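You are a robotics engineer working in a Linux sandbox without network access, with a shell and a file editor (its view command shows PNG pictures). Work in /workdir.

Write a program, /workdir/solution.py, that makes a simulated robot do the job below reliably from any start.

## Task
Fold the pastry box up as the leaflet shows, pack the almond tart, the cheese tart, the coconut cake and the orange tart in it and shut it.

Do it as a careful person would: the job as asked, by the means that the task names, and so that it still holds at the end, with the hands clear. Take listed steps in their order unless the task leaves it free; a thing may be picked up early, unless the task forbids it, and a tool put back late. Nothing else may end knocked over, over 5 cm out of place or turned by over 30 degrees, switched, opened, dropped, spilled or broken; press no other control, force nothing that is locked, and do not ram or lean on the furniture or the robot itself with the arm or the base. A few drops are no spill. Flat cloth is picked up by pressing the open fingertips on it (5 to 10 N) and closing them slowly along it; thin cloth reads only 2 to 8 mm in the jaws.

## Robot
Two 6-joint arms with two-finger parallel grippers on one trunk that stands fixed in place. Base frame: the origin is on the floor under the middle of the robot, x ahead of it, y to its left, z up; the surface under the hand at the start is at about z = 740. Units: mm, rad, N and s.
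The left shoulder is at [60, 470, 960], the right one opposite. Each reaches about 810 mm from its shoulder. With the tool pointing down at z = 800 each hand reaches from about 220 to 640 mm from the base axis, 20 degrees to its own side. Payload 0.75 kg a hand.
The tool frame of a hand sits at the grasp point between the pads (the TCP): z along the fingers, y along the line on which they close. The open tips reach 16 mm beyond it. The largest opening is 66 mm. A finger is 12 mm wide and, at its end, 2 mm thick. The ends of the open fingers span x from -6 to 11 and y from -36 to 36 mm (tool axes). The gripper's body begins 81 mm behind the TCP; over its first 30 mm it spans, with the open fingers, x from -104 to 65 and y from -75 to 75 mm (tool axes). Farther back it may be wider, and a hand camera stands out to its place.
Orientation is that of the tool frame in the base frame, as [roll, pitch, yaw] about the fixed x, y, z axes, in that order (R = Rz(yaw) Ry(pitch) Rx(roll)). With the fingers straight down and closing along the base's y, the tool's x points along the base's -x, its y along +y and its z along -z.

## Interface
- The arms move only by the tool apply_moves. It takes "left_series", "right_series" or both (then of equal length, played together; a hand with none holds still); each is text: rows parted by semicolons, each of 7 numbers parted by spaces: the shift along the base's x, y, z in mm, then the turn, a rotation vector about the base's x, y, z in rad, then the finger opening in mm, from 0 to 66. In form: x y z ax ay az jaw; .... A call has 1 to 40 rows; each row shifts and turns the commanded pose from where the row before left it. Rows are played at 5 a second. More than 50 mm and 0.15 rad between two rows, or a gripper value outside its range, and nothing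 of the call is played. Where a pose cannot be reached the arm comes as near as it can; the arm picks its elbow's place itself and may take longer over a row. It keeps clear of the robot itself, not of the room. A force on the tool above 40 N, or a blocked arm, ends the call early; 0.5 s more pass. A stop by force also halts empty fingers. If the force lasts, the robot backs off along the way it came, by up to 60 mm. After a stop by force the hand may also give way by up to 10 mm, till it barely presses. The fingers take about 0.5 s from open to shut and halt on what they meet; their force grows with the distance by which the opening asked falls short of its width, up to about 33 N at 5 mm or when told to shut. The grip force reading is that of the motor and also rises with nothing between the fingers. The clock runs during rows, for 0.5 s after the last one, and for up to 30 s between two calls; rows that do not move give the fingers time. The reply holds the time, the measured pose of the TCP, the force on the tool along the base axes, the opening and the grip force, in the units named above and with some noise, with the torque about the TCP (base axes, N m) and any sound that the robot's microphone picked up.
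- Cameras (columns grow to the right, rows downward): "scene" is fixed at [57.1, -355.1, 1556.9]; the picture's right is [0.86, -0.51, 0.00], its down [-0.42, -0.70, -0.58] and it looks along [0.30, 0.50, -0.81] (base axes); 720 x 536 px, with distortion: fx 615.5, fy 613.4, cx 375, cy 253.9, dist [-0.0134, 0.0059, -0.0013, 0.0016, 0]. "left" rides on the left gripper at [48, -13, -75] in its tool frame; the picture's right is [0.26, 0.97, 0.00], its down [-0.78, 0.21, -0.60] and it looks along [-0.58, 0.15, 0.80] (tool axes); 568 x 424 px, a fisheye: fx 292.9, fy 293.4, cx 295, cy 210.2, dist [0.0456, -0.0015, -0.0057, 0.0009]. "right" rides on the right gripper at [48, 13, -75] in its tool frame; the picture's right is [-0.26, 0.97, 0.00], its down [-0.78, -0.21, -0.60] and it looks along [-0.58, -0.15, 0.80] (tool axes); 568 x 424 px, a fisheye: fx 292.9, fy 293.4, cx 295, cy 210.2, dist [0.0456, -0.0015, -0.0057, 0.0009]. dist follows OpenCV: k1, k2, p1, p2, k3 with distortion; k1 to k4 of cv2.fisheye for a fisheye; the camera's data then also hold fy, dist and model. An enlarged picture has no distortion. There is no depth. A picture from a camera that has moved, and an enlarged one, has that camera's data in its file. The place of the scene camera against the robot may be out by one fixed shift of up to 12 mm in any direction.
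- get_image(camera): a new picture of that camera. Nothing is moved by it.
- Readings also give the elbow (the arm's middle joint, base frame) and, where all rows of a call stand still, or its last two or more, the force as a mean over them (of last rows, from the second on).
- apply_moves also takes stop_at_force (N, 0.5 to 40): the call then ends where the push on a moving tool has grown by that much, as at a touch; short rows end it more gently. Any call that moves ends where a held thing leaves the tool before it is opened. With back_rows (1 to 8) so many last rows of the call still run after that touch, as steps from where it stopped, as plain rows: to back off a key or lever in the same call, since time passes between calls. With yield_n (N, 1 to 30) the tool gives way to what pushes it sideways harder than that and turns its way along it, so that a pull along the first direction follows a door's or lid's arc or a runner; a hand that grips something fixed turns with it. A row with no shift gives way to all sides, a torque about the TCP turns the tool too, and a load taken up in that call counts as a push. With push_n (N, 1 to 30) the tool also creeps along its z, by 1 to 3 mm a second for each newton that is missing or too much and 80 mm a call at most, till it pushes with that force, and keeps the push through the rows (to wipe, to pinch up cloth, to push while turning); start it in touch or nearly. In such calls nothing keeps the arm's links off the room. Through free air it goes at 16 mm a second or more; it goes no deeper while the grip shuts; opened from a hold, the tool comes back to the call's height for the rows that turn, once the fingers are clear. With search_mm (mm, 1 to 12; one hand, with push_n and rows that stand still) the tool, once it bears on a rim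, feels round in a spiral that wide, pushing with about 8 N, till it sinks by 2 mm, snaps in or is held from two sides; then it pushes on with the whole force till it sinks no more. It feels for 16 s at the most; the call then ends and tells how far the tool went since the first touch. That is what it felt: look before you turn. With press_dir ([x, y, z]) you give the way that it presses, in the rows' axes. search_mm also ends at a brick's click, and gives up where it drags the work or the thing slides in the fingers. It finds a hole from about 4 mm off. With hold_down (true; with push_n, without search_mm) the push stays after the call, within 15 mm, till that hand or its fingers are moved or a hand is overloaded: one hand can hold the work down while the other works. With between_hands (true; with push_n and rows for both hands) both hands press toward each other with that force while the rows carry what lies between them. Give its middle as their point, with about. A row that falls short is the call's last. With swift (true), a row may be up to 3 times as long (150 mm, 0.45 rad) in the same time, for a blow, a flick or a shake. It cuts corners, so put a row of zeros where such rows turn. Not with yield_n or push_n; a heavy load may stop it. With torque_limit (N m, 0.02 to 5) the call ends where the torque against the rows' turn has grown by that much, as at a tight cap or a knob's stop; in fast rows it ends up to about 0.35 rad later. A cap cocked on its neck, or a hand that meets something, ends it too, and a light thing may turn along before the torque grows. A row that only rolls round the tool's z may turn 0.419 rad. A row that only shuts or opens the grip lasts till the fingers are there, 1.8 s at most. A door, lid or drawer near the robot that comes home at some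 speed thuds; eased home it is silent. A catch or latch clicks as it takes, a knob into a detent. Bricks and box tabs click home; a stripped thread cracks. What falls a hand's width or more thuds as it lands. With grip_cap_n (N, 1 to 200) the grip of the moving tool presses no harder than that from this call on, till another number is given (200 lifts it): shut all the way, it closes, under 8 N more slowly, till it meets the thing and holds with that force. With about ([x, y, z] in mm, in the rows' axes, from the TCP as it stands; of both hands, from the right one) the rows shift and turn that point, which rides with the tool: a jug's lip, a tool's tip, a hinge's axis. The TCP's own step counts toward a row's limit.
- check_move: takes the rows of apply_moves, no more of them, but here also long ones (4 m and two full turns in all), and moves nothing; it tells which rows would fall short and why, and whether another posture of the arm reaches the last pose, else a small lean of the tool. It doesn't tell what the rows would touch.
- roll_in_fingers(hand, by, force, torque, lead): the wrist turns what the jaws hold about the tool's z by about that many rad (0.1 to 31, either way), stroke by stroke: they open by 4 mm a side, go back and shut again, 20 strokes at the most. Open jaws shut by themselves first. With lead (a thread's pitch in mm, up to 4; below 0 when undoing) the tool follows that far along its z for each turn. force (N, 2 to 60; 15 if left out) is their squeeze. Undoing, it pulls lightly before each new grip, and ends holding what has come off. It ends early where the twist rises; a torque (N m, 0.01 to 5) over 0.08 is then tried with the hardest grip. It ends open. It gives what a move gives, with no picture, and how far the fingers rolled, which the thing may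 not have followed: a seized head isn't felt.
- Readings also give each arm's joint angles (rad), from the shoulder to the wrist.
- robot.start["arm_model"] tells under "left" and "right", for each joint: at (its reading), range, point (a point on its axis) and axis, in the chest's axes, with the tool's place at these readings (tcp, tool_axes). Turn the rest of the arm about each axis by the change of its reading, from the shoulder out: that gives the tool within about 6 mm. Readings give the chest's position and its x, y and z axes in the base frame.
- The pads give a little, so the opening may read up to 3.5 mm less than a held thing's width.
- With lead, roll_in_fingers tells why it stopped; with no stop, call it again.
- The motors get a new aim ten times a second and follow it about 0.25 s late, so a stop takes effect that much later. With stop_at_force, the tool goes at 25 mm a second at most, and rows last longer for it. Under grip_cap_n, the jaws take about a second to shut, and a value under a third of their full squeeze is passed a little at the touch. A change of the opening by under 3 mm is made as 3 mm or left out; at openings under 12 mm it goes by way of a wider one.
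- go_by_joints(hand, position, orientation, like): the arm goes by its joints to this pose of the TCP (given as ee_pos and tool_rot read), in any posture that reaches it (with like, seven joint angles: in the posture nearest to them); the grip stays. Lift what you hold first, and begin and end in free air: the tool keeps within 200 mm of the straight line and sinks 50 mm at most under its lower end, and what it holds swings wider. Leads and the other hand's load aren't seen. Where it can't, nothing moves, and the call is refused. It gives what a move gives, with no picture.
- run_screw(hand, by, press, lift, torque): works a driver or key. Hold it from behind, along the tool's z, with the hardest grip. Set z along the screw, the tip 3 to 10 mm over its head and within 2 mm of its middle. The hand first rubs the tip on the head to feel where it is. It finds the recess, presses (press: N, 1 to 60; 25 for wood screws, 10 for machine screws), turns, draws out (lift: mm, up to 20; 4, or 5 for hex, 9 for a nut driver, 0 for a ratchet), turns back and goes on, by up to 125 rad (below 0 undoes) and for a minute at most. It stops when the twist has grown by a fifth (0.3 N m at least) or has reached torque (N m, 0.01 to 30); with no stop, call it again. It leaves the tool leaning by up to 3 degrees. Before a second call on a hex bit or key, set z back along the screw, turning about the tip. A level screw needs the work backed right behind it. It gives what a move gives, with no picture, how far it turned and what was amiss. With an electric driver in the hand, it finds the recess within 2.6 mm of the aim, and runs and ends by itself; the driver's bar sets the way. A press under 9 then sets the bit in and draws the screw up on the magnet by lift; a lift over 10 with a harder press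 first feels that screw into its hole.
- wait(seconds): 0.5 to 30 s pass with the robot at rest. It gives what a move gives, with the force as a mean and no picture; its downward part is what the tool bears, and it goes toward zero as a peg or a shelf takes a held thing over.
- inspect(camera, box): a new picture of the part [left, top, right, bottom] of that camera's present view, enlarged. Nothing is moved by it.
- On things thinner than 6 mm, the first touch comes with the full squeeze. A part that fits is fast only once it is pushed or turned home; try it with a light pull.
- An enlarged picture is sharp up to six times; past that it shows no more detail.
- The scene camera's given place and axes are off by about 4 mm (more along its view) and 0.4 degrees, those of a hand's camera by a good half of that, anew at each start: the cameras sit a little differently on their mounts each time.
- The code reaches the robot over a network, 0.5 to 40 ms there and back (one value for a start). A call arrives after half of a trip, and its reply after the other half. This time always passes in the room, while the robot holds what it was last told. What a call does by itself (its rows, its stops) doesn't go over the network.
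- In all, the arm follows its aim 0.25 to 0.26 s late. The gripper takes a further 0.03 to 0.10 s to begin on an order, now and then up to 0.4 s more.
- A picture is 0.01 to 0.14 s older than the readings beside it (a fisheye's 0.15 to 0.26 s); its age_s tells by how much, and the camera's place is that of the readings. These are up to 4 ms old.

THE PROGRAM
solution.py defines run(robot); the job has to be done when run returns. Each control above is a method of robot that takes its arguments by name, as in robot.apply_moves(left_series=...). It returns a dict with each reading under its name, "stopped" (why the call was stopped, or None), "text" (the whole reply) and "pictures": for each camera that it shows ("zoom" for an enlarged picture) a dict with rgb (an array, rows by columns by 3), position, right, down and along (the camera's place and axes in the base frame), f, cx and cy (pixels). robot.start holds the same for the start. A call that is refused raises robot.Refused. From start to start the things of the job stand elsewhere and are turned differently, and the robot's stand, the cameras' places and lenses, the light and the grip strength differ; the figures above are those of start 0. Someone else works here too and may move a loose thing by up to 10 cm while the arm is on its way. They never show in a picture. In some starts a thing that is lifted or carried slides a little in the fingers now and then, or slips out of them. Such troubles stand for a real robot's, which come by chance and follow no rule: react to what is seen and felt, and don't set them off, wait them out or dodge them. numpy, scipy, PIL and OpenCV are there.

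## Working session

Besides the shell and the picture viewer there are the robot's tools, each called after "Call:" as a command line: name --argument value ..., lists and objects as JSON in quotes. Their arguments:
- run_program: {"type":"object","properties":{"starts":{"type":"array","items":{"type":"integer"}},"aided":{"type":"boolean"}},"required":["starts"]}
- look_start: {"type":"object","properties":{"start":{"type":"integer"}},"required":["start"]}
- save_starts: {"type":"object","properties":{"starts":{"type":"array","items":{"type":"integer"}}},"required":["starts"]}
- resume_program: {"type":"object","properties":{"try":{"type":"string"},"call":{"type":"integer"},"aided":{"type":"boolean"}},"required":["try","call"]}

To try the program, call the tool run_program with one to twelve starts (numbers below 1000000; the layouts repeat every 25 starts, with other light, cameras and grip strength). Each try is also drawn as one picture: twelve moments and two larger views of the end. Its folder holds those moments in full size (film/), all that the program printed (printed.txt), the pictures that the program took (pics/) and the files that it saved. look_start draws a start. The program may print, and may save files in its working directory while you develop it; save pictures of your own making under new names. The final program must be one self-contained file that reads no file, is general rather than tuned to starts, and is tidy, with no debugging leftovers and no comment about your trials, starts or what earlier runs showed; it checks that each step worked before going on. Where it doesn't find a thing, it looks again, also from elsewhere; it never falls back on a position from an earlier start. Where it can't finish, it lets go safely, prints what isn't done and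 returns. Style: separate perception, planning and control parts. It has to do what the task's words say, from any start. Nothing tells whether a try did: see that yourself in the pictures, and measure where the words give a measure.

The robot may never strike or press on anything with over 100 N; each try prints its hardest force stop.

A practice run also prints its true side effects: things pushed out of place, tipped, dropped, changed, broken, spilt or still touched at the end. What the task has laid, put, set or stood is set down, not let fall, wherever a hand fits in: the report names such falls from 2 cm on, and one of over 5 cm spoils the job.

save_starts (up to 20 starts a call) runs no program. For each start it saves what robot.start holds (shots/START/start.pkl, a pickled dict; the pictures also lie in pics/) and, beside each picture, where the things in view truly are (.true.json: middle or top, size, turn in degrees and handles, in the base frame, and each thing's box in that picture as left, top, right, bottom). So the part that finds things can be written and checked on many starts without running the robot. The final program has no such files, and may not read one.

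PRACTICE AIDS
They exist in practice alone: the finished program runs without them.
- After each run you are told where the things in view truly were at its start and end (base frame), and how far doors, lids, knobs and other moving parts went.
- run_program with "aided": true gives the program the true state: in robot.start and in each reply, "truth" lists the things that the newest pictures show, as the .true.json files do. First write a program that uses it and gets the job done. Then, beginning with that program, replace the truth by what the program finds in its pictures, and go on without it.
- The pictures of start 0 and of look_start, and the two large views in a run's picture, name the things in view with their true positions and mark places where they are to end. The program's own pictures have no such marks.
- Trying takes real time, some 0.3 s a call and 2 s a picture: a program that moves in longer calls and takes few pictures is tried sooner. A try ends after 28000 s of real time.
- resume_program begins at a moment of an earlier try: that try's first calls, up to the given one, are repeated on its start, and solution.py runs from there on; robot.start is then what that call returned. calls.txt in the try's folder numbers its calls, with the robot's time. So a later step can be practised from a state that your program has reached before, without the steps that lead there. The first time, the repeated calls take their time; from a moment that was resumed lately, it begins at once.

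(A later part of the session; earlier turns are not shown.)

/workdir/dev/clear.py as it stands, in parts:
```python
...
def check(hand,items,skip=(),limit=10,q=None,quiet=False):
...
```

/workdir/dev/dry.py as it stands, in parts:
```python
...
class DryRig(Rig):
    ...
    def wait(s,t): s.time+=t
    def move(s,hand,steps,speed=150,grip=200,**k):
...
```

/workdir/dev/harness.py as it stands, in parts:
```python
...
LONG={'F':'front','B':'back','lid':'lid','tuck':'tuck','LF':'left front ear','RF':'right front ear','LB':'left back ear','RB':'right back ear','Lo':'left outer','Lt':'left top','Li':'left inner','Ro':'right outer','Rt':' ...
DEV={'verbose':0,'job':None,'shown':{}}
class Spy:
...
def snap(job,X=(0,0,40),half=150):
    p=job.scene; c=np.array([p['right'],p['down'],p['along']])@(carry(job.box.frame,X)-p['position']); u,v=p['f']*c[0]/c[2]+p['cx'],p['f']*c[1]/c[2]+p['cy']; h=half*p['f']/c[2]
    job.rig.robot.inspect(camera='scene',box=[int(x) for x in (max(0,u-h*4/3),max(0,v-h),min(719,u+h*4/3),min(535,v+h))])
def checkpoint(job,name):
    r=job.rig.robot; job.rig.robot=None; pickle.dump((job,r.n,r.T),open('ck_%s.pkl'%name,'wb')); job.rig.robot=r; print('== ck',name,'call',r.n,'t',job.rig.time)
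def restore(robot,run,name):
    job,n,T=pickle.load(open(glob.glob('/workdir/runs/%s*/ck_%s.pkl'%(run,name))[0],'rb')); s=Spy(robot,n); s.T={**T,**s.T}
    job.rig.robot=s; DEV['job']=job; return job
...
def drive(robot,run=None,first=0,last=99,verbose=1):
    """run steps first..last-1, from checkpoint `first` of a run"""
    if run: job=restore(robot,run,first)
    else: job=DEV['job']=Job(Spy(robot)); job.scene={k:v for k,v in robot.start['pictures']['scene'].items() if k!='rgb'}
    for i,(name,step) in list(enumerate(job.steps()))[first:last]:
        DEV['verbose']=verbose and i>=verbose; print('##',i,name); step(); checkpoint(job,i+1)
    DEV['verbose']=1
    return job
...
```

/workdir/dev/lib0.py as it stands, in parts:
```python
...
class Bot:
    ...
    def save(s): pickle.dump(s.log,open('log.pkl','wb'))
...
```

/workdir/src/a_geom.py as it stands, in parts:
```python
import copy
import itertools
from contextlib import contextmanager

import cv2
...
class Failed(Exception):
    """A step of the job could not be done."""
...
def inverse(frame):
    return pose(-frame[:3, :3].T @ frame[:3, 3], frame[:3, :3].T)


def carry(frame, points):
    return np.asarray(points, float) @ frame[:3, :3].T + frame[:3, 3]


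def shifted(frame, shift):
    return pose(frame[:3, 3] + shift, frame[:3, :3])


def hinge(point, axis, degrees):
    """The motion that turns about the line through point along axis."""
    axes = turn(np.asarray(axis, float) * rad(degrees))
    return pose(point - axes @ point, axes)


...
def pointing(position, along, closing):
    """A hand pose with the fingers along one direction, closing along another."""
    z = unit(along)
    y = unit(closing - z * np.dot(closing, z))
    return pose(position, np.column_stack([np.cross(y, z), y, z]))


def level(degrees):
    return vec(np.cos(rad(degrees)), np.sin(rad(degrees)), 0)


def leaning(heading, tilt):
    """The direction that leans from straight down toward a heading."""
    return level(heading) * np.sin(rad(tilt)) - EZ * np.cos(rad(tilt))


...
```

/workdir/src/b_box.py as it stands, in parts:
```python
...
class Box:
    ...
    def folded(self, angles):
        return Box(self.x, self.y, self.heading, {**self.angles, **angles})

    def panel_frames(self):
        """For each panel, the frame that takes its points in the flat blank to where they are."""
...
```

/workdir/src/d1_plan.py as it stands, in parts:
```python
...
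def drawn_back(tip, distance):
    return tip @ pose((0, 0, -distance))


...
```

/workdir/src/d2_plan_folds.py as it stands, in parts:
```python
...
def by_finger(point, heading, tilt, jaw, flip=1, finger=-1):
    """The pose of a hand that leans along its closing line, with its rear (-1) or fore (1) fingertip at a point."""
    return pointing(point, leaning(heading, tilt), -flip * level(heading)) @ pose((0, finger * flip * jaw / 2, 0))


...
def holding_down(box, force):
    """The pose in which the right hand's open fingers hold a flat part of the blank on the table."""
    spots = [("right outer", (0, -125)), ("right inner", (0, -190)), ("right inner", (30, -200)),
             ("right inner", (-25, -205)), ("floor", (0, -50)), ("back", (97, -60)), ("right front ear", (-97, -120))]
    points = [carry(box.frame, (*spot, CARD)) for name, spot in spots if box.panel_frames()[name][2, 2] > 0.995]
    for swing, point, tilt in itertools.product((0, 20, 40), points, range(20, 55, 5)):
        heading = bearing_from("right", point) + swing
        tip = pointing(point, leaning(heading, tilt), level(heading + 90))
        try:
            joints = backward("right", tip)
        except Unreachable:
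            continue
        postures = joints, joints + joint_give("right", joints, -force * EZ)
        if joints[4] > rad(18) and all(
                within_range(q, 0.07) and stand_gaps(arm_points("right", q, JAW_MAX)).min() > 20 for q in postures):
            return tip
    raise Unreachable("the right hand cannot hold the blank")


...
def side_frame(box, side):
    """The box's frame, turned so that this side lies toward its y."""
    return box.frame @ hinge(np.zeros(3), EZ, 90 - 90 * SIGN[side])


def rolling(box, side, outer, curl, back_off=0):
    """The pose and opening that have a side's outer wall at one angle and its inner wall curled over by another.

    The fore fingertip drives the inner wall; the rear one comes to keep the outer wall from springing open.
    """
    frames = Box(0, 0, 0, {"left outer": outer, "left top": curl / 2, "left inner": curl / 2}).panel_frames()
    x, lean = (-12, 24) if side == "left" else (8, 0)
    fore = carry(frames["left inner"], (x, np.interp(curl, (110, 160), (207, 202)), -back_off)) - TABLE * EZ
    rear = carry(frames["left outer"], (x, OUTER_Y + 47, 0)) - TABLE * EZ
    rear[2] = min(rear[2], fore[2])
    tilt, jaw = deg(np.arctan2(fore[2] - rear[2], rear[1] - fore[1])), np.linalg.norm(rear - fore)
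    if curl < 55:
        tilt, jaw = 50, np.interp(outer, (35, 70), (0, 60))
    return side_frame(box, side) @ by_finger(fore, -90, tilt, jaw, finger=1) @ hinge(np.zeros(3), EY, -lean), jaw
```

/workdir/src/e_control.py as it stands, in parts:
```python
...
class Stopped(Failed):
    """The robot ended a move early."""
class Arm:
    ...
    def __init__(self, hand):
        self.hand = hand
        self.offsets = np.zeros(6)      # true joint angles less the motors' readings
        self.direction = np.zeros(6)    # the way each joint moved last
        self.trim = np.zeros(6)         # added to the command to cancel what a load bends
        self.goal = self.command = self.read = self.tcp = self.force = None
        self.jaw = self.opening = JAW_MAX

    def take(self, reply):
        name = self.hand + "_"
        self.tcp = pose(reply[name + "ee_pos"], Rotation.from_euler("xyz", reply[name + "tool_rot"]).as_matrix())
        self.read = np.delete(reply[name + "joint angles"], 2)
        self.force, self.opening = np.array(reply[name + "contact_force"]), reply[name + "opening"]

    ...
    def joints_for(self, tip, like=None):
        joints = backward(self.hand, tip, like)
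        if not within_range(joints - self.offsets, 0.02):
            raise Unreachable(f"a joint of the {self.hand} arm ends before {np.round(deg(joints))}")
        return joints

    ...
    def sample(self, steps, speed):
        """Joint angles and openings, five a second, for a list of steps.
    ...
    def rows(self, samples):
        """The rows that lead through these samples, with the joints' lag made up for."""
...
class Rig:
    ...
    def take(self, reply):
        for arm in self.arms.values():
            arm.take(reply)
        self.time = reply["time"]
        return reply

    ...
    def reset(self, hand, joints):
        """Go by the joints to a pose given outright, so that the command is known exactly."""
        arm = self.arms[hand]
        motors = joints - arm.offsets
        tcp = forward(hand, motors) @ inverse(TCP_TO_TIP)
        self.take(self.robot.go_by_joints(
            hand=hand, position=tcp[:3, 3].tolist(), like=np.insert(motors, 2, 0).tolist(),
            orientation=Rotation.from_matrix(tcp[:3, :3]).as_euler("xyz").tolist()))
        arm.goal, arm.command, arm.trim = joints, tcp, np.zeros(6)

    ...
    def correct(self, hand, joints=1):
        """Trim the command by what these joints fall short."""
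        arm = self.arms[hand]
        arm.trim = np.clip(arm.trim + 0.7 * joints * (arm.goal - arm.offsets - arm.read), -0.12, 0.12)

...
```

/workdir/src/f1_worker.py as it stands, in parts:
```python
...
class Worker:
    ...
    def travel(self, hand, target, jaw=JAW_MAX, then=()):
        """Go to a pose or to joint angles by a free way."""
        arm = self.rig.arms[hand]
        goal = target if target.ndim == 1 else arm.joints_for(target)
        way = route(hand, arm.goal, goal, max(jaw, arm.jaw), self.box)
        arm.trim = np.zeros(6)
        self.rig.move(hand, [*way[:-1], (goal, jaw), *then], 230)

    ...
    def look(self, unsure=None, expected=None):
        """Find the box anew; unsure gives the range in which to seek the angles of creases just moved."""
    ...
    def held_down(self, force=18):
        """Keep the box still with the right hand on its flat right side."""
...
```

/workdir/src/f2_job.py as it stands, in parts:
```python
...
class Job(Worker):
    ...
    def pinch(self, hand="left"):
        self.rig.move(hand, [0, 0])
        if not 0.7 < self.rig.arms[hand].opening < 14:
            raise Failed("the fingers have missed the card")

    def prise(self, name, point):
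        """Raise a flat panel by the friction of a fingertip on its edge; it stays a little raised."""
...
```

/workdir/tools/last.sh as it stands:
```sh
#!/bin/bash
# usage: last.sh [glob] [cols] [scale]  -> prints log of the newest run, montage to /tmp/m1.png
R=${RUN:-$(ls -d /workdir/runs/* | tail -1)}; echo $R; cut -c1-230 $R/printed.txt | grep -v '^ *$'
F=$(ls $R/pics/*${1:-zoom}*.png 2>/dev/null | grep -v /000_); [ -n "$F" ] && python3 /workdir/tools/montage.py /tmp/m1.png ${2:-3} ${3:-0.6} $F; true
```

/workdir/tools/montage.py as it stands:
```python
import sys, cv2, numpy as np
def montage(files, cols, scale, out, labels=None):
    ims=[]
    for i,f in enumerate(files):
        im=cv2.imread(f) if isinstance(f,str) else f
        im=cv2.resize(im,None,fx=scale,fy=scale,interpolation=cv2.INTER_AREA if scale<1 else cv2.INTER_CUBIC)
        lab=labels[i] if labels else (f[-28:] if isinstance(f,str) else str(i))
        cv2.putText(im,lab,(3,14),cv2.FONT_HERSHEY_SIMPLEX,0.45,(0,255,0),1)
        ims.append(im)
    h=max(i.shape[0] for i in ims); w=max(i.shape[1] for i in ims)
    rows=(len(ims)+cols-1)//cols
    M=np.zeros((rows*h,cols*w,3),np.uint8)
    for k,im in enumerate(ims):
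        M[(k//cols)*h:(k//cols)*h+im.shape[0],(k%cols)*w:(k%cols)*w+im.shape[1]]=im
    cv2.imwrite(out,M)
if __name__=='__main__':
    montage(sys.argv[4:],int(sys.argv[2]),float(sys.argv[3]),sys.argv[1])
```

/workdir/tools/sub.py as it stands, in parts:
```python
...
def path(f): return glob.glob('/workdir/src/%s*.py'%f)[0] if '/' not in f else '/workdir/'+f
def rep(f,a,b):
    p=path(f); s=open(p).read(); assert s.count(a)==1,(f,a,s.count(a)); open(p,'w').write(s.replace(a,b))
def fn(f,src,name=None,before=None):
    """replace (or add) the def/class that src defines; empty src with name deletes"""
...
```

```bash
cd /workdir && cat > /tmp/e.py <<'E'
from sub import *
rep('d2','''    spots = [("right outer", (0, -125)), ("right inner", (0, -190)), ("right inner", (30, -200)),
             ("right inner", (-25, -205)), ("floor", (0, -50)), ("back", (97, -60)), ("right front ear", (-97, -120))]''',
'''    spots = [("right inner", (0, -190)), ("right outer", (0, -125)), ("right inner", (30, -200)),
             ("right inner", (-25, -205)), ("floor", (0, -50)), ("back", (97, -60)), ("right front ear", (-97, -120))]''')
fn('d2','''
def side_panels(outer, curl):
    """The frames of a side's outer and inner wall in its side frame; curl is the angle between the two."""
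    frames = Box(0, 0, 0, {"left outer": outer, "left top": curl / 2, "left inner": curl / 2}).panel_frames()
    return [shifted(frames[f"left {part}"], -TABLE * EZ) for part in ("outer", "inner")]
''',before='rolling')
fn('d2','''
def side_grip(box, side, outer, curl, depth=25):
    """The pose of the hand that has a side's inner wall by its free edge."""
    x, slant = (-37, 8) if side == "left" else (10, 0)
    grip = pointing((x, SIDE_EDGE - depth, CARD / 2), level(slant - 90), -EZ)
    return side_frame(box, side) @ side_panels(outer, curl)[1] @ grip
''',before='rolling')
fn('d2','''
def rolling(box, side, outer, curl, back_off=0):
    """The pose and opening that have a side's outer wall at one angle and its inner wall curled over by another.

    The fore fingertip drives the inner wall; the rear one comes to keep the outer wall from springing open.
    """
    outer_wall, inner_wall = side_panels(outer, curl)
    x, lean = (-34, 10) if side == "left" else (8, 0)
    fore = carry(inner_wall, (x, np.interp(curl, (110, 160), (207, 202)), -back_off))
    rear = carry(outer_wall, (x, OUTER_Y + 47, 0))
    rear[2] = min(rear[2], fore[2])
    tilt, jaw = deg(np.arctan2(fore[2] - rear[2], rear[1] - fore[1])), np.linalg.norm(rear - fore)
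    if outer < 80:
        tilt, jaw = 50, np.interp(outer, (45, 70), (30, JAW_MAX))
    return side_frame(box, side) @ by_finger(fore, -90, tilt, jaw, finger=1) @ hinge(np.zeros(3), EY, -lean), jaw
''')
E
tools/py /tmp/e.py 2>&1 | tail -3 || true
cat tools/py
cat > /tmp/k1.py <<'E'
from clear import *
def go(place,side):
    b=Box(*place,{'front':87,'back':87,'lid':4,f'{side} front ear':90,f'{side} back ear':90})
    print(place,side)
    L=[]
    for o,c,bo in ((45,70,14),(45,70,0),(60,72,0),(70,76,0),(79,80,0),(86,85,0),(88,95,0),(88,110,0),(88,125,0),(88,140,0),(89,160,0),(90,180,0)):
        t,j=rolling(b,side,o,c,bo); L.append(((o,c,round(j),round(deg(np.arccos(-t[2,2])))),t,j,b.folded({f'{side} outer':o,f'{side} top':c/2,f'{side} inner':c/2})))
    check('left',L)
go((364,277,-18),'left')
go((375,205,165),'right')
E
tools/py /tmp/k1.py
```

```text
#!/bin/bash
PYTHONPATH=$PYTHONPATH:/workdir/dev:/workdir/tools exec python3 "$@"
(364, 277, -18) left
(45, 70, 30, 51) [-20  24 120  48  71 -64]  
(45, 70, 30, 51) [-18  25 122  50  69 -65]  f/left inner -1
(60, 72, 52, 51) [-15  24 124  52  66 -66]  f/left inner -1 f/left top 1 f/left outer 1
(70, 76, 66, 51) [-13  25 126  55  64 -68]  f/left inner -1 f/left outer 7
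(79, 80, 66, 51) [-11  26 127  58  62 -69]  f/left inner -1 f/left outer -0 f/left front ear 9
(86, 85, 57, 31) [  1  13 133  48  43 -54]  f/left inner -1 f/left outer -0 f/left front ear 6 f/left top 6
(88, 95, 55, 21) [  8  10 135  38  34 -40]  f/left inner -1 f/left outer -0 f/left top 4 f/left front ear 4
(88, 110, 51, 12) [ 17   9 136  14  26 -12]  f/left inner -1 f/left outer -0 f/left top 1 f/left front ear 5
(88, 125, 45, 10) [ 21  10 136  -1  24   4]  f/left inner -1 f/left outer -0 f/left top 1 f/left front ear 5
(88, 140, 37, 10) [ 20  12 136  -1  22   3]  f/left inner -1 f/left top -0 f/left outer -0 f/left front ear 5
(89, 160, 24, 10) [ 19  14 136  -1  20   2]  f/left inner -0 f/left outer -0 f/left top -0 f/left front ear 4 f/front 8
(90, 180, 10, 10) [ 18  14 136   0  19   0]  f/left inner -0 f/left outer 0 f/left top 0 f/left front ear 3 f/front 6
(375, 205, 165) right
(45, 70, 30, 50) [ -4  30 107  50  72 -48]  
(45, 70, 30, 50) [ -2  31 108  51  70 -48]  f/right inner -1
(60, 72, 52, 50) [  0  31 110  53  68 -48]  f/right inner 0 f/right top 2 f/right outer 2
(70, 76, 66, 50) [  2  32 110  55  66 -49]  f/right inner 0 f/right outer 7
(79, 80, 66, 50) [  4  33 111  57  64 -50]  f/right inner 0 f/right outer 1
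(86, 85, 57, 29) [ 14  24 112  39  51 -28]  f/right inner 0 f/right outer 0 f/right front ear 6 f/right top 7 f/right back ear 10
(88, 95, 55, 19) [ 20  23 112  27  47 -14]  f/right outer -0 f/right inner 0 f/right top 5 f/right front ear 5 f/right back ear 9
(88, 110, 51, 6) [ 27  23 110   8  46   6]  f/right outer 0 f/right inner 0 f/right top 2 f/right front ear 5 f/right back ear 9
(88, 125, 45, 0) [ 30  25 109   0  46  15]  f/right outer -0 f/right inner 0 f/right top 2 f/right front ear 5 f/right back ear 8
(88, 140, 37, 0) [ 29  26 109   0  45  14]  f/right outer -0 f/right inner -0 f/right top 2 f/right front ear 5 f/right back ear 6
(89, 160, 24, 0) [ 28  27 110   0  43  13]  f/right outer -0 f/right inner -0 f/right top 2 f/right front ear 4 f/right back ear 5
(90, 180, 10, 0) [ 27  27 110   0  42  12]  f/right inner -0 f/right outer 0 f/right top 0 f/right front ear 3 f/right back ear 4
```

```bash
cd /workdir && cat > solution.py <<'E'
import sys; sys.path.insert(0,'/workdir/dev')
from harness import *
@guarded
def run(robot):
    job=drive(robot,'037',8); rig=job.rig; DEV['verbose']=0
    with job.held_down():
        b=job.box.folded({'back':91})
        at=lambda a: b.frame@pointing(carry(inverse(b.frame)@b.folded({'lid':a}).panel_frames()['lid'],(245,60,-3)),leaning(-100,60),EX)
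        job.travel('left',shifted(at(-28),b.frame[:3,1]*100),0,then=[at(-28)]); DEV['verbose']=1
        rig.move('left',[at(0),at(12),at(22)],100)
        rig.move('left',[at(10),at(-5),shifted(at(-5),b.frame[:3,1]*100)],100)
        job.prise('left inner',(0,SIDE_EDGE))
        job.look({'left inner':(0,45),'lid':(0,30)},{'left outer':1,'left top':11,'left inner':11})
        checkpoint(job,'a')
        G=lambda *a: side_grip(job.box,'left',*a)
        fork=G(0,54,32); job.travel('left',shifted(fork,job.box.frame[:3,1]*30+EZ*8),66)
        rig.move('left',[fork],80)
        rig.move('left',[(G(0,54,27),33),(G(0,54,25),3)],20); job.pinch()
        rig.move('left',[G(0,75),G(0,95),G(3,110),G(8,122)]); rig.wait(6); snap(job,(0,90,40),130)
        rig.move('left',[G(25,110),G(45,92),G(65,73),G(86,55)]); rig.wait(6); snap(job,(0,90,40),130)
        rest=G(47,64); rig.move('left',[G(65,60),rest,30,drawn_back(rest,50)])
        job.look({'left outer':(20,70),'left inner':(10,60)},{'left outer':45,'left top':32,'left inner':32})
        checkpoint(job,'b')
        o,c=job.box.angles['left outer'],job.box.angles['left top']+job.box.angles['left inner']
        R=lambda *a: rolling(job.box,'left',*a)
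        first,j=R(o,c,14); job.travel('left',shifted(first,job.box.frame[:3,1]*35),j,then=[first])
        for o,c in ((60,c+4),(74,c+9),(86,82),(88,95),(88,110),(88,125),(88,140),(89,155),(90,168),(90,180)):
            rig.move('left',[R(o,c)],100); rig.correct('left',SIDEWAYS_JOINTS)
            if c in(95,125,155,180): snap(job,(0,90,40),100)
            if np.linalg.norm(job.left.force)>28: break
        checkpoint(job,'c'); raise Failed('end')
E
```

```text
(no output)
```

Call:
resume_program --try "037_start3" --call 202 --aided true

```text
start 3: the program ran to its end; ended at 475 s after 36 calls; force stops 0; side effects: pastry box right inner is still touched; pastry box left roll is still touched; picture: runs/039_start3/film.png
truly, at the start (base frame, mm): pastry box middle [356.0, 138.0, 741.0], turned -75.0 degrees; almond tart middle [341.0, -297.0, 755.0], turned 82.0 degrees; pastry box inside top [360.0, 139.0, 743.0], turned -75.0 degrees; cheese tart middle [430.0, -310.0, 755.0], turned 122.0 degrees; coconut cake middle [355.0, -198.0, 755.0], turned 162.0 degrees; orange tart middle [444.0, -211.0, 755.0], turned -158.0 degrees; small baking tray middle [392.0, -254.0, 745.0], turned -8.0 degrees; red staff t-shirt middle [438.0, -487.0, 784.0], its own corners (two of the hem, then the upper outer ends) [[429.0, -393.0, 744.0], [457.0, -497.0, 742.0], [308.0, -406.0, 752.0], [497.0, -417.0, 741.0]], the middle of its top edge [405.0, -598.0, 745.0], 12% lying open; pastry box right front ear middle [293.0, -3.0, 741.0], turned to -0.0 degrees (shut 90.0, open 0.0); pastry box front wall middle [262.0, 113.0, 741.0], turned to 0.0 degrees (shut 90.0, open 0.0); pastry box right outer wall middle [387.0, 18.0, 741.0], turned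 to 0.0 degrees (shut 90.0, open 0.0); pastry box right wall top middle [396.0, -15.0, 741.0], turned to 0.0 degrees (shut 90.0, open 0.0); pastry box right inner wall middle [404.0, -47.0, 741.0], turned to 0.0 degrees (shut 90.0, open 0.0); pastry box right back ear middle [479.0, 46.0, 741.0], turned to 0.0 degrees (shut 90.0, open 0.0); pastry box left front ear middle [233.0, 229.0, 741.0], turned to -0.0 degrees (shut 90.0, open 0.0); pastry box back wall middle [450.0, 162.0, 741.0], turned to -0.0 degrees (shut 90.0, open 0.0)
truly, at the end (base frame, mm): pastry box middle [370.0, 277.0, 742.0], turned -109.0 degrees; almond tart middle [341.0, -297.0, 755.0], turned 82.0 degrees; pastry box inside top [373.0, 276.0, 743.0], turned -109.0 degrees; cheese tart middle [430.0, -310.0, 755.0], turned 122.0 degrees; coconut cake middle [355.0, -198.0, 755.0], turned 162.0 degrees; orange tart middle [444.0, -211.0, 755.0], turned -158.0 degrees; pastry box right inner wall middle [307.0, 96.0, 741.0], turned to 0.2 degrees (shut 90.0, open 0.0); pastry box left inner wall middle [414.0, 405.0, 817.0], turned to 51.7 degrees (shut 90.0, open 0.0); pastry box right wall top middle [318.0, 128.0, 741.0], turned to -0.1 degrees (shut 90.0, open 0.0); pastry box left wall top middle [416.0, 410.0, 785.0], turned to 10.2 degrees (shut 90.0, open 0.0); pastry box left front ear middle [362.0, 375.0, 773.0], turned to 89.6 degrees (shut 90.0, open 0.0); pastry box left outer wall middle [408.0, 387.0, 762.0], turned to 41.9 degrees (shut 90.0, open 0.0); pastry box right outer wall middle [329.0, 160.0, 742.0], turned to -0.1 degrees (shut 90.0, open 0.0); pastry box left back ear middle [435.0, 350.0, 772.0], turned to 88.9 degrees (shut 90.0, open 0.0); pastry box right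 back ear middle [400.0, 140.0, 771.0], turned to -11.9 degrees (shut 90.0, open 0.0); pastry box left lid wing middle [465.0, 355.0, 869.0], turned to 0.0 degrees (shut 90.0, open 0.0)
truly, parts that move: pastry box right front ear turns from 90 (shut) to 0 (open) degrees: -0 at the start, -25.5 to -0 on the way, -25.5 at the end; pastry box front wall turns from 90 (shut) to 0 (open) degrees: 0 at the start, 0 to 85.6 on the way, 85.6 at the end; pastry box right outer wall turns from 90 (shut) to 0 (open) degrees: 0 at the start, -0.5 to 1.9 on the way, -0.1 at the end; pastry box right wall top turns from 90 (shut) to 0 (open) degrees: 0 at the start, -0.2 to 0.3 on the way, -0.1 at the end; pastry box right inner wall turns from 90 (shut) to 0 (open) degrees: 0 at the start, 0 to 0.3 on the way, 0.2 at the end; pastry box right back ear turns from 90 (shut) to 0 (open) degrees: 0 at the start, -11.9 to 0 on the way, -11.9 at the end; pastry box left front ear turns from 90 (shut) to 0 (open) degrees: -0 at the start, -0 to 89.7 on the way, 89.6 at the end; pastry box back wall turns from 90 (shut) to 0 (open) degrees: -0 at the start, -0 to 88.5 on the way, 87.7 at the end
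```

```bash
cd /workdir && tools/last.sh zoom 2 0.6
```

```text
/workdir/runs/039_start3
  206 l [24 63 173] e[0 3 0] F17 j0.0 box=(369,280,742,-19,0) F=85.6 B=80.9 lid=19.7 LF=89.7 RF=-25.5 LB=88.8 RB=-11.9 Rw=-1.5
  207 l [76 163 180] e[-2 3 0] F16 j0.0 lid=6.1
  209 l [-3 195 6] e[-3 1 1] F5 j66.0 
  210 l [0 184 10] e[-4 33 4] F21 j66.1 box=(369,278,742,-19,0)
  211 l [4 137 51] e[-3 5 -0] F13 j66.0 Lo=13.5 Lt=22.7 Li=29.5
  212 l [-1 210 62] e[-1 3 1] F11 j66.0 Lo=0.1 Lt=7.4 Li=11.3
  218 LOOK 0.78 [366.1 276.6 -18.7] [369. 278. -19.] F=86 B=89 lid=3(6) LF=89 RF=-23(-26) LB=91(89) RB=-13(-12) Lt=12(7) Li=4(11) 0.5s
== ck a call 218 t 431.7
  220 l [-39 180 26] e[-2 4 -1] F12 j66.0 B=88.5
  221 l [-38 180 33] e[-1 -1 1] F10 j4.0 Lo=5.9 Lt=16.0 Li=23.1
  222 l [-38 179 33] e[-1 -1 2] F8 j4.2 box=(370,278,744,-19,1) Ro=1.5
  223 l [-40 141 41] e[-3 6 -1] F11 j1.9 box=(369,278,742,-19,0) Lo=15.4 Lt=24.5 Li=90.1 Ro=0.0
  224 wait l [-39 140 41] e[-2 6 -1] F9 j1.9 
  226 l [-40 72 91] e[-3 4 1] F10 j1.9 box=(369,278,745,-19,2) Lo=87.5 Lt=10.9 Li=41.0 Ro=1.9
  227 wait l [-40 71 90] e[-3 2 1] F9 j1.9 Lo=88.8
  229 l [-46 105 130] e[-2 -2 -1] F7 j30.0 box=(369,278,742,-19,0) Lo=49.2 Li=47.3 Ro=-0.2
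  235 LOOK 0.80 [367.1 276.4 -18.8] [369. 278. -19.] F=85 B=89(88) lid=2(6) LF=90 RF=-24(-26) LB=91(90) RB=-13 Lo=47(49) Lt=33(10) Li=32(47) 0.5s
== ck b call 235 t 470.9
  237 l [-35 114 78] e[-1 2 1] F9 j51.0 Lo=57.7 Lt=13.1 Li=61.0
  238 l [-33 121 71] e[1 30 4] F30 j66.0 Lo=42.0 Lt=10.2 Li=51.7
== ck c call 238 t 475.3
Traceback (most recent call last):
  File "solution.py", line 31, in run
    checkpoint(job,'c'); raise Failed('end')
harness.Failed: end
```

```bash
cd /workdir && ls runs/039_start3/film runs/039_start3/pics && python3 -c "
from PIL import Image
import glob
im=Image.open('runs/039_start3/film.png'); print(im.size)
w,h=im.size
im.crop((0,int(h*0.6),w,h)).save('/tmp/f.png')
"
```

```text
runs/039_start3/film:
00_401s.png
01_401s.png
02_423s.png
03_423s.png
04_423s.png
05_447s.png
06_447s.png
07_471s.png
08_471s.png
09_471s.png
10_475s.png
11_475s.png

runs/039_start3/pics:
241_left.json
241_left.png
255_left.json
255_left.png
258_left.json
258_left.png
266_zoom.json
266_zoom.png
269_zoom.json
269_zoom.png
273_left.json
273_left.png
277_left.json
277_left.png
(1280, 1000)
```

View /tmp/f.png

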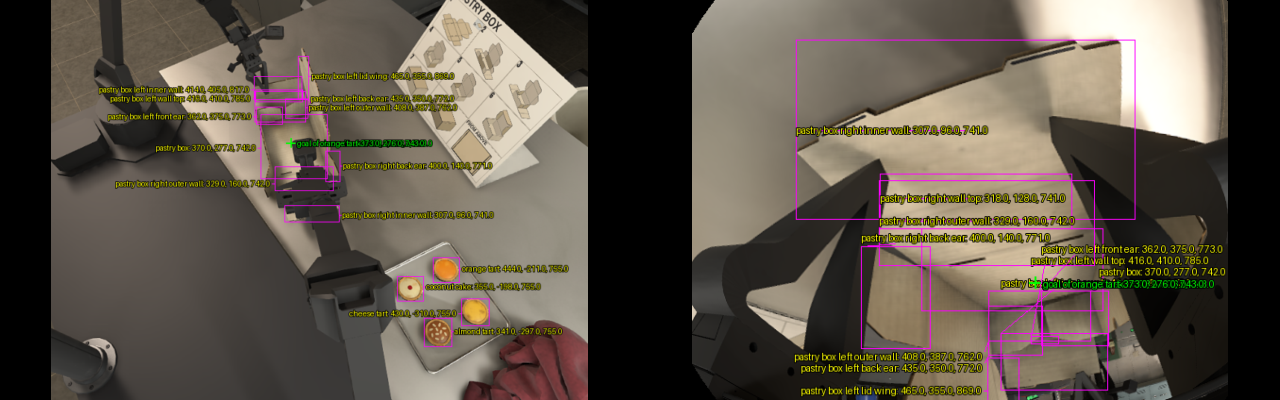

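```bash
cd /workdir
cat > /tmp/e.py <<'E'
from sub import *
fn('d2','''
def side_angles(side, outer, curl):
    """The creases of a side whose inner wall is curled over from the outer one by an angle."""
    top = max(0.22 * curl, curl - 92)
    return {f"{side} outer": outer, f"{side} top": top, f"{side} inner": curl - top}
''',before='side_panels')
fn('d2','''
def side_panels(outer, curl):
    """The frames of a side's outer and inner wall in its side frame."""
    frames = Box(0, 0, 0, side_angles("left", outer, curl)).panel_frames()
    return [shifted(frames[f"left {part}"], -TABLE * EZ) for part in ("outer", "inner")]
''')
fn('d2','''
def rolling(box, side, outer, curl, back_off=0):
    """The pose and opening that have a side's outer wall at one angle and its inner wall curled over by another.

    The fore fingertip drives the inner wall; the rear one comes to keep the outer wall from springing open.
    """
    outer_wall, inner_wall = side_panels(outer, curl)
    x, lean = (-34, 10) if side == "left" else (8, 0)
    fore = carry(inner_wall, (x, np.interp(curl, (110, 160), (206, 202)), -back_off))
    rear = carry(outer_wall, (x, OUTER_Y + 41, 0))
    rear[2] = min(rear[2], fore[2])
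    tilt, jaw = deg(np.arctan2(fore[2] - rear[2], rear[1] - fore[1])), min(np.linalg.norm(rear - fore), JAW_MAX)
    if tilt > 50:
        tilt, jaw = 50, JAW_MAX
    return side_frame(box, side) @ by_finger(fore, -90, tilt, jaw, finger=1) @ hinge(np.zeros(3), EY, -lean), jaw
''')
E
tools/py /tmp/e.py
cat > solution.py <<'E'
import sys; sys.path.insert(0,'/workdir/dev')
from harness import *
@guarded
def run(robot):
    job=restore(robot,'039','b'); rig=job.rig; DEV['verbose']=1
    o,c=job.box.angles['left outer'],job.box.angles['left top']+job.box.angles['left inner']
    R=lambda *a: rolling(job.box,'left',*a)
    first,j=R(o,c-6,14); job.travel('left',shifted(first,job.box.frame[:3,1]*35),j,then=[first])
    for o,c in ((60,68),(74,76),(85,84),(88,95),(88,110),(88,125),(88,140),(89,155),(90,168),(90,180)):
        rig.move('left',[R(o,c)],100); rig.correct('left',SIDEWAYS_JOINTS)
        if c in(95,125,155,180): snap(job,(0,90,40),100)
        if np.linalg.norm(job.left.force)>28: break
    else:
        checkpoint(job,'c')
        rig.move('left',[0,0]); rig.wait(1)
        rig.move('left',[25,drawn_back(job.left.aim,70)]); snap(job,(0,90,40),100)
    checkpoint(job,'d')
E
```

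```text
(no output)
```

Call:
resume_program --try "039_start3" --call 235 --aided true

```text
start 3: the program ran to its end; ended at 483 s after 13 calls; force stops 0; side effects: pastry box right inner is still touched; pastry box left side is still touched; pastry box left inner is still touched; picture: runs/040_start3/film.png
truly, at the start (base frame, mm): pastry box middle [356.0, 138.0, 741.0], turned -75.0 degrees; almond tart middle [341.0, -297.0, 755.0], turned 82.0 degrees; pastry box inside top [360.0, 139.0, 743.0], turned -75.0 degrees; cheese tart middle [430.0, -310.0, 755.0], turned 122.0 degrees; coconut cake middle [355.0, -198.0, 755.0], turned 162.0 degrees; orange tart middle [444.0, -211.0, 755.0], turned -158.0 degrees; small baking tray middle [392.0, -254.0, 745.0], turned -8.0 degrees; red staff t-shirt middle [438.0, -487.0, 784.0], its own corners (two of the hem, then the upper outer ends) [[429.0, -393.0, 744.0], [457.0, -497.0, 742.0], [308.0, -406.0, 752.0], [497.0, -417.0, 741.0]], the middle of its top edge [405.0, -598.0, 745.0], 12% lying open; pastry box right front ear middle [293.0, -3.0, 741.0], turned to -0.0 degrees (shut 90.0, open 0.0); pastry box front wall middle [262.0, 113.0, 741.0], turned to 0.0 degrees (shut 90.0, open 0.0); pastry box right outer wall middle [387.0, 18.0, 741.0], turned to 0.0 degrees (shut 90.0, open 0.0); pastry box right wall top middle [396.0, -15.0, 741.0], turned to 0.0 degrees (shut 90.0, open 0.0); pastry box right inner wall middle [404.0, -47.0, 741.0], turned to 0.0 degrees (shut 90.0, open 0.0); pastry box right back ear middle [479.0, 46.0, 741.0], turned to 0.0 degrees (shut 90.0, open 0.0); pastry box left front ear middle [233.0, 229.0, 741.0], turned to -0.0 degrees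 (shut 90.0, open 0.0); pastry box back wall middle [450.0, 162.0, 741.0], turned to -0.0 degrees (shut 90.0, open 0.0)
truly, at the end (base frame, mm): pastry box middle [369.0, 278.0, 742.0], turned -109.0 degrees; almond tart middle [341.0, -297.0, 755.0], turned 82.0 degrees; pastry box inside top [373.0, 277.0, 743.0], turned -109.0 degrees; cheese tart middle [430.0, -310.0, 755.0], turned 122.0 degrees; coconut cake middle [355.0, -198.0, 755.0], turned 162.0 degrees; orange tart middle [444.0, -211.0, 755.0], turned -158.0 degrees; pastry box left front ear middle [361.0, 376.0, 773.0], turned to 90.0 degrees (shut 90.0, open 0.0); pastry box right inner wall middle [307.0, 97.0, 741.0], turned to 0.1 degrees (shut 90.0, open 0.0); pastry box left inner wall middle [396.0, 356.0, 778.0], turned to 129.3 degrees (shut 90.0, open 0.0); pastry box left outer wall middle [399.0, 366.0, 772.0], turned to 90.5 degrees (shut 90.0, open 0.0); pastry box left wall top middle [398.0, 363.0, 805.0], turned to 38.9 degrees (shut 90.0, open 0.0); pastry box right wall top middle [318.0, 129.0, 742.0], turned to -0.1 degrees (shut 90.0, open 0.0); pastry box left back ear middle [434.0, 351.0, 772.0], turned to 90.1 degrees (shut 90.0, open 0.0); pastry box right outer wall middle [329.0, 161.0, 742.0], turned to 0.0 degrees (shut 90.0, open 0.0); pastry box front wall middle [304.0, 300.0, 772.0], turned to 85.7 degrees (shut 90.0, open 0.0); pastry box right back ear middle [400.0, 141.0, 770.0], turned to -11.9 degrees (shut 90.0, open 0.0)
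truly, parts that move: pastry box right front ear turns from 90 (shut) to 0 (open) degrees: -0 at the start, -25.5 to -0 on the way, -25.5 at the end; pastry box front wall turns from 90 (shut) to 0 (open) degrees: 0 at the start, 0 to 85.7 on the way, 85.7 at the end; pastry box right outer wall turns from 90 (shut) to 0 (open) degrees: 0 at the start, -0.5 to 1.9 on the way, 0 at the end; pastry box right wall top turns from 90 (shut) to 0 (open) degrees: 0 at the start, -0.2 to 0.3 on the way, -0.1 at the end; pastry box right inner wall turns from 90 (shut) to 0 (open) degrees: 0 at the start, 0 to 0.3 on the way, 0.1 at the end; pastry box right back ear turns from 90 (shut) to 0 (open) degrees: 0 at the start, -11.9 to 0 on the way, -11.9 at the end; pastry box left front ear turns from 90 (shut) to 0 (open) degrees: -0 at the start, -0 to 90 on the way, 90 at the end; pastry box back wall turns from 90 (shut) to 0 (open) degrees: -0 at the start, -0 to 88.5 on the way, 87.7 at the end
```

```bash
cd /workdir && tools/last.sh zoom 3 0.5
```

```text
/workdir/runs/040_start3
  237 l [-35 124 69] e[-1 3 -3] F12 j66.0 box=(369,278,742,-19,0) F=85.6 B=87.7 lid=6.0 LF=89.6 RF=-25.5 LB=88.9 RB=-11.9 Lo=60.4 Lt=11.8 Li=55.4 Rw=-1.4
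  238 l [-35 92 65] e[-1 -1 -1] F12 j66.0 Lo=77.6 Lt=13.1 Li=59.5
  239 l [-35 75 60] e[-1 -0 -1] F11 j57.8 Lo=87.1 Lt=15.1 Li=67.0
  240 l [-35 72 56] e[-1 -1 1] F11 j54.0 Lo=90.2 Lt=17.2 Li=75.1
  242 l [-35 72 50] e[-1 -1 0] F11 j48.1 Lt=20.5 Li=87.2
  243 l [-35 74 46] e[-1 -1 2] F10 j43.2 Li=99.4
  245 l [-35 79 38] e[-1 0 2] F8 j34.9 Lo=88.2 Lt=22.1 Li=115.5
  246 l [-34 82 31] e[-0 0 2] F8 j25.5 Lo=89.9 Li=130.5
  call 248 NOTE stopped in row 1 (left hand): the held thing left the tool; the commanded pose is now the  ['stopped in row 1 (left hand): the held thing left the tool; the commanded pose is now the measured one']
Traceback (most recent call last):
  File "solution.py", line 10, in run
    rig.move('left',[R(o,c)],100); rig.correct('left',SIDEWAYS_JOINTS)
  File "/workdir/src/e_control.py", line 138, in move
    raise Stopped(f"a move ended early: {reply['stopped']}")
harness.Stopped: a move ended early: stopped in row 1 (left hand): the held thing left the tool; the commanded pose is now the measured one
```

View /tmp/m1.png

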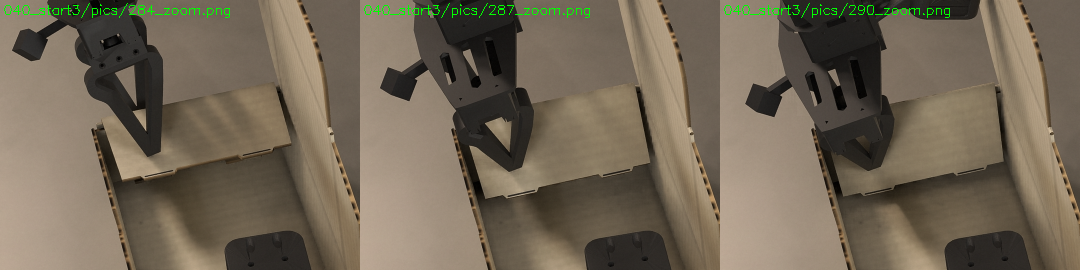

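```bash
cd /workdir
cat > /tmp/e.py <<'E'
from sub import *
rep('a_geom','import itertools\n','import itertools\nimport re\n')
rep('d2','top = max(0.22 * curl, curl - 92)','top = np.interp(curl, (0, 150, 180), (0, 25, 75))')
rep('e_control','''        self.jaw = self.opening = JAW_MAX
''','''        self.jaw = self.opening = JAW_MAX
        self.command_known = False
''')
rep('e_control','arm.goal, arm.command, arm.trim = joints, tcp, np.zeros(6)','arm.goal, arm.command, arm.trim, arm.command_known = joints, tcp, np.zeros(6), True')
fn('e_control','''
    def move(self, hand, steps, speed=150, grip=200, carrying=False):
        """Play steps (see Arm.sample); speed is in mm a second, grip the most that the fingers squeeze."""
        arm = self.arms[hand]
        samples, restarts = arm.sample(steps, speed), 0
        while samples:
            reply = self.take(self.robot.apply_moves(grip_cap_n=grip, **{hand + "_series": arm.rows(samples[:40])}))
            stopped = reply["stopped"] or ("out of reach" if "out of reach" in reply["text"] else "")
            if not stopped:
                samples = samples[40:]
                continue
            arm.command, arm.command_known = arm.tcp, False
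            sprung = re.search(r"row (\\d+).*held thing left", stopped)
            if carrying or not sprung or restarts > 3:
                arm.goal, arm.jaw, arm.trim = arm.read + arm.offsets, arm.opening, np.zeros(6)
                raise Stopped(f"a move ended early: {stopped}")
            samples, restarts = samples[int(sprung[1]) - 1:], restarts + 1
''')
rep('f1','''        arm.trim = np.zeros(6)
''','''        if not arm.command_known:
            self.rig.reset(hand, arm.goal)
        arm.trim = np.zeros(6)
''')
rep('dev/harness.py',"DEV={'verbose'","Arm.command_known=True\nDEV={'verbose'")
E
tools/py /tmp/e.py
cat > solution.py <<'E'
import sys; sys.path.insert(0,'/workdir/dev')
from harness import *
@guarded
def run(robot):
    job=restore(robot,'039','b'); rig=job.rig; DEV['verbose']=1
    o,c=job.box.angles['left outer'],job.box.angles['left top']+job.box.angles['left inner']
    R=lambda *a: rolling(job.box,'left',*a)
    first,j=R(o,c-6,14); job.travel('left',shifted(first,job.box.frame[:3,1]*35),j,then=[first])
    for part in (((60,68),(74,76)),((85,84),(88,95)),((88,110),(88,125),(88,140)),((89,155),(90,168),(90,180))):
        rig.move('left',[R(*a) for a in part],60); rig.correct('left',SIDEWAYS_JOINTS)
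    rig.move('left',[0,0]); rig.wait(1)
    rig.move('left',[25,drawn_back(job.left.aim,70)]); snap(job,(0,90,40),100)
    tip=job.right.tip; rig.move('right',[job.right.joints_for(tip),shifted(tip,80*EZ)],80); job.travel('right',PARKED['right'])
    job.look({},side_angles('left',90,180))
    checkpoint(job,'d')
E
```

```text
(no output)
```

Call:
resume_program --try "039_start3" --call 235 --aided true

```text
start 3: the program ran to its end; ended at 497 s after 17 calls; force stops 0; side effects: none; picture: runs/041_start3/film.png
truly, at the start (base frame, mm): pastry box middle [356.0, 138.0, 741.0], turned -75.0 degrees; almond tart middle [341.0, -297.0, 755.0], turned 82.0 degrees; pastry box inside top [360.0, 139.0, 743.0], turned -75.0 degrees; cheese tart middle [430.0, -310.0, 755.0], turned 122.0 degrees; coconut cake middle [355.0, -198.0, 755.0], turned 162.0 degrees; orange tart middle [444.0, -211.0, 755.0], turned -158.0 degrees; small baking tray middle [392.0, -254.0, 745.0], turned -8.0 degrees; red staff t-shirt middle [438.0, -487.0, 784.0], its own corners (two of the hem, then the upper outer ends) [[429.0, -393.0, 744.0], [457.0, -497.0, 742.0], [308.0, -406.0, 752.0], [497.0, -417.0, 741.0]], the middle of its top edge [405.0, -598.0, 745.0], 12% lying open; pastry box right front ear middle [293.0, -3.0, 741.0], turned to -0.0 degrees (shut 90.0, open 0.0); pastry box front wall middle [262.0, 113.0, 741.0], turned to 0.0 degrees (shut 90.0, open 0.0); pastry box right outer wall middle [387.0, 18.0, 741.0], turned to 0.0 degrees (shut 90.0, open 0.0); pastry box right wall top middle [396.0, -15.0, 741.0], turned to 0.0 degrees (shut 90.0, open 0.0); pastry box right inner wall middle [404.0, -47.0, 741.0], turned to 0.0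 degrees (shut 90.0, open 0.0); pastry box right back ear middle [479.0, 46.0, 741.0], turned to 0.0 degrees (shut 90.0, open 0.0); pastry box left front ear middle [233.0, 229.0, 741.0], turned to -0.0 degrees (shut 90.0, open 0.0); pastry box back wall middle [450.0, 162.0, 741.0], turned to -0.0 degrees (shut 90.0, open 0.0)
truly, at the end (base frame, mm): pastry box middle [363.0, 271.0, 741.0], turned -109.0 degrees; almond tart middle [341.0, -297.0, 755.0], turned 82.0 degrees; pastry box inside top [367.0, 269.0, 743.0], turned -109.0 degrees; cheese tart middle [430.0, -310.0, 755.0], turned 122.0 degrees; coconut cake middle [355.0, -198.0, 755.0], turned 162.0 degrees; orange tart middle [444.0, -211.0, 755.0], turned -158.0 degrees; pastry box left inner wall middle [398.0, 371.0, 811.0], turned to 69.9 degrees (shut 90.0, open 0.0); pastry box left wall top middle [406.0, 395.0, 793.0], turned to 28.2 degrees (shut 90.0, open 0.0); pastry box left front ear middle [356.0, 369.0, 773.0], turned to 87.9 degrees (shut 90.0, open 0.0); pastry box left lid wing middle [462.0, 347.0, 869.0], turned to 0.0 degrees (shut 90.0, open 0.0); pastry box left outer wall middle [399.0, 377.0, 766.0], turned to 51.6 degrees (shut 90.0, open 0.0); pastry box tuck flap middle [426.0, 249.0, 959.0], turned to -0.8 degrees (shut 90.0, open 0.0); pastry box front wall middle [298.0, 293.0, 772.0], turned to 85.8 degrees (shut 90.0, open 0.0); pastry box left back ear middle [429.0, 344.0, 773.0], turned to 88.8 degrees (shut 90.0, open 0.0); pastry box lid middle [428.0, 248.0, 867.0], turned to 5.6 degrees (shut 90.0, open 0.0); pastry box back wall middle [428.0, 248.0, 772.0], turned to 86.0 degrees (shut 90.0, open 0.0)
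truly, parts that move: pastry box right front ear turns from 90 (shut) to 0 (open) degrees: -0 at the start, -25.5 to -0 on the way, -25.4 at the end; pastry box front wall turns from 90 (shut) to 0 (open) degrees: 0 at the start, 0 to 85.8 on the way, 85.8 at the end; pastry box right outer wall turns from 90 (shut) to 0 (open) degrees: 0 at the start, -3.1 to 0 on the way, -3.1 at the end; pastry box right wall top turns from 90 (shut) to 0 (open) degrees: 0 at the start, -0.2 to 6.3 on the way, 2 at the end; pastry box right inner wall turns from 90 (shut) to 0 (open) degrees: 0 at the start, 0 to 8.6 on the way, 1.7 at the end; pastry box right back ear turns from 90 (shut) to 0 (open) degrees: 0 at the start, -11.9 to 0 on the way, -11.9 at the end; pastry box left front ear turns from 90 (shut) to 0 (open) degrees: -0 at the start, -0 to 90 on the way, 87.9 at the end; pastry box back wall turns from 90 (shut) to 0 (open) degrees: -0 at the start, -0 to 87.7 on the way, 86 at the end
```

```bash
cd /workdir && tools/last.sh '' 3 0.7
```

```text
/workdir/runs/041_start3
  237 l [-36 96 66] e[-2 3 0] F12 j66.0 box=(369,278,742,-19,0) F=85.6 B=87.7 lid=6.0 LF=89.6 RF=-25.5 LB=88.9 RB=-11.9 Lo=75.6 Lt=12.8 Li=58.7 Rw=-1.4
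  238 l [-35 72 56] e[-1 -0 1] F11 j53.5 Lo=90.3 Lt=17.1 Li=74.8
  239 l [-35 79 39] e[-1 -1 2] F7 j33.1 Lo=89.0 Lt=21.2 Li=116.5
  240 l [-34 88 26] e[0 -2 3] F10 j11.1 Lo=90.5 Lt=49.7 Li=124.8
  241 l [-34 90 25] e[0 -0 2] F5 j8.2 Lt=56.1 Li=123.0
  242 wait l [-34 90 25] e[0 -0 2] F6 j8.1 Lt=58.4 Li=121.1
  243 l [-47 81 92] e[-1 -9 -1] F16 j27.0 box=(367,274,777,-19,12) Lt=44.0 Li=125.8 Ro=-3.1 Rt=6.3 Ri=8.6
  245 r [-0 -194 86] e[1 -0 2] F8 j66.0 box=(367,284,761,-20,8) LF=87.9 Lo=77.4 Lt=30.5 Li=91.5 Rt=2.0 Ri=1.7
  252 LOOK 0.58 [362.1 267.7 -18.7] [363. 271. -19.] F=83(86) B=89(86) lid=-0(6) LF=91(88) RF=-25 LB=91(89) RB=-12 Lo=93(52) Lt=75(28) Li=105(70) Ro=0(-3) 2.4s
== ck d call 252 t 497.3
```

```bash
cd /workdir
cat > solution.py <<'E'
import sys; sys.path.insert(0,'/workdir/dev')
from harness import *
@guarded
def run(robot):
    job=restore(robot,'039','b'); rig=job.rig; DEV['verbose']=0
    o,c=job.box.angles['left outer'],job.box.angles['left top']+job.box.angles['left inner']
    R=lambda *a: rolling(job.box,'left',*a)
    first,j=R(o,c-6,14); job.travel('left',shifted(first,job.box.frame[:3,1]*35),j,then=[first])
    for part in (((60,68),(74,76)),((85,84),(88,95)),((88,110),(88,125),(88,140)),((89,155),(90,168),(90,180))):
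        rig.move('left',[R(*a) for a in part],60); rig.correct('left',SIDEWAYS_JOINTS)
    DEV['verbose']=1; tip=job.left.aim
    rig.move('left',[0,0],grip=8)
    for d in (2,4,6,8,10,12,15):
        rig.move('left',[shifted(tip,-d*EZ)],30,grip=8)
        if np.linalg.norm(job.left.force)>28: break
    rig.move('left',[0,0]); rig.wait(2)
    checkpoint(job,'c')
    rig.move('left',[20,35]); snap(job,(0,90,40),80)
E
```

```text
(no output)
```

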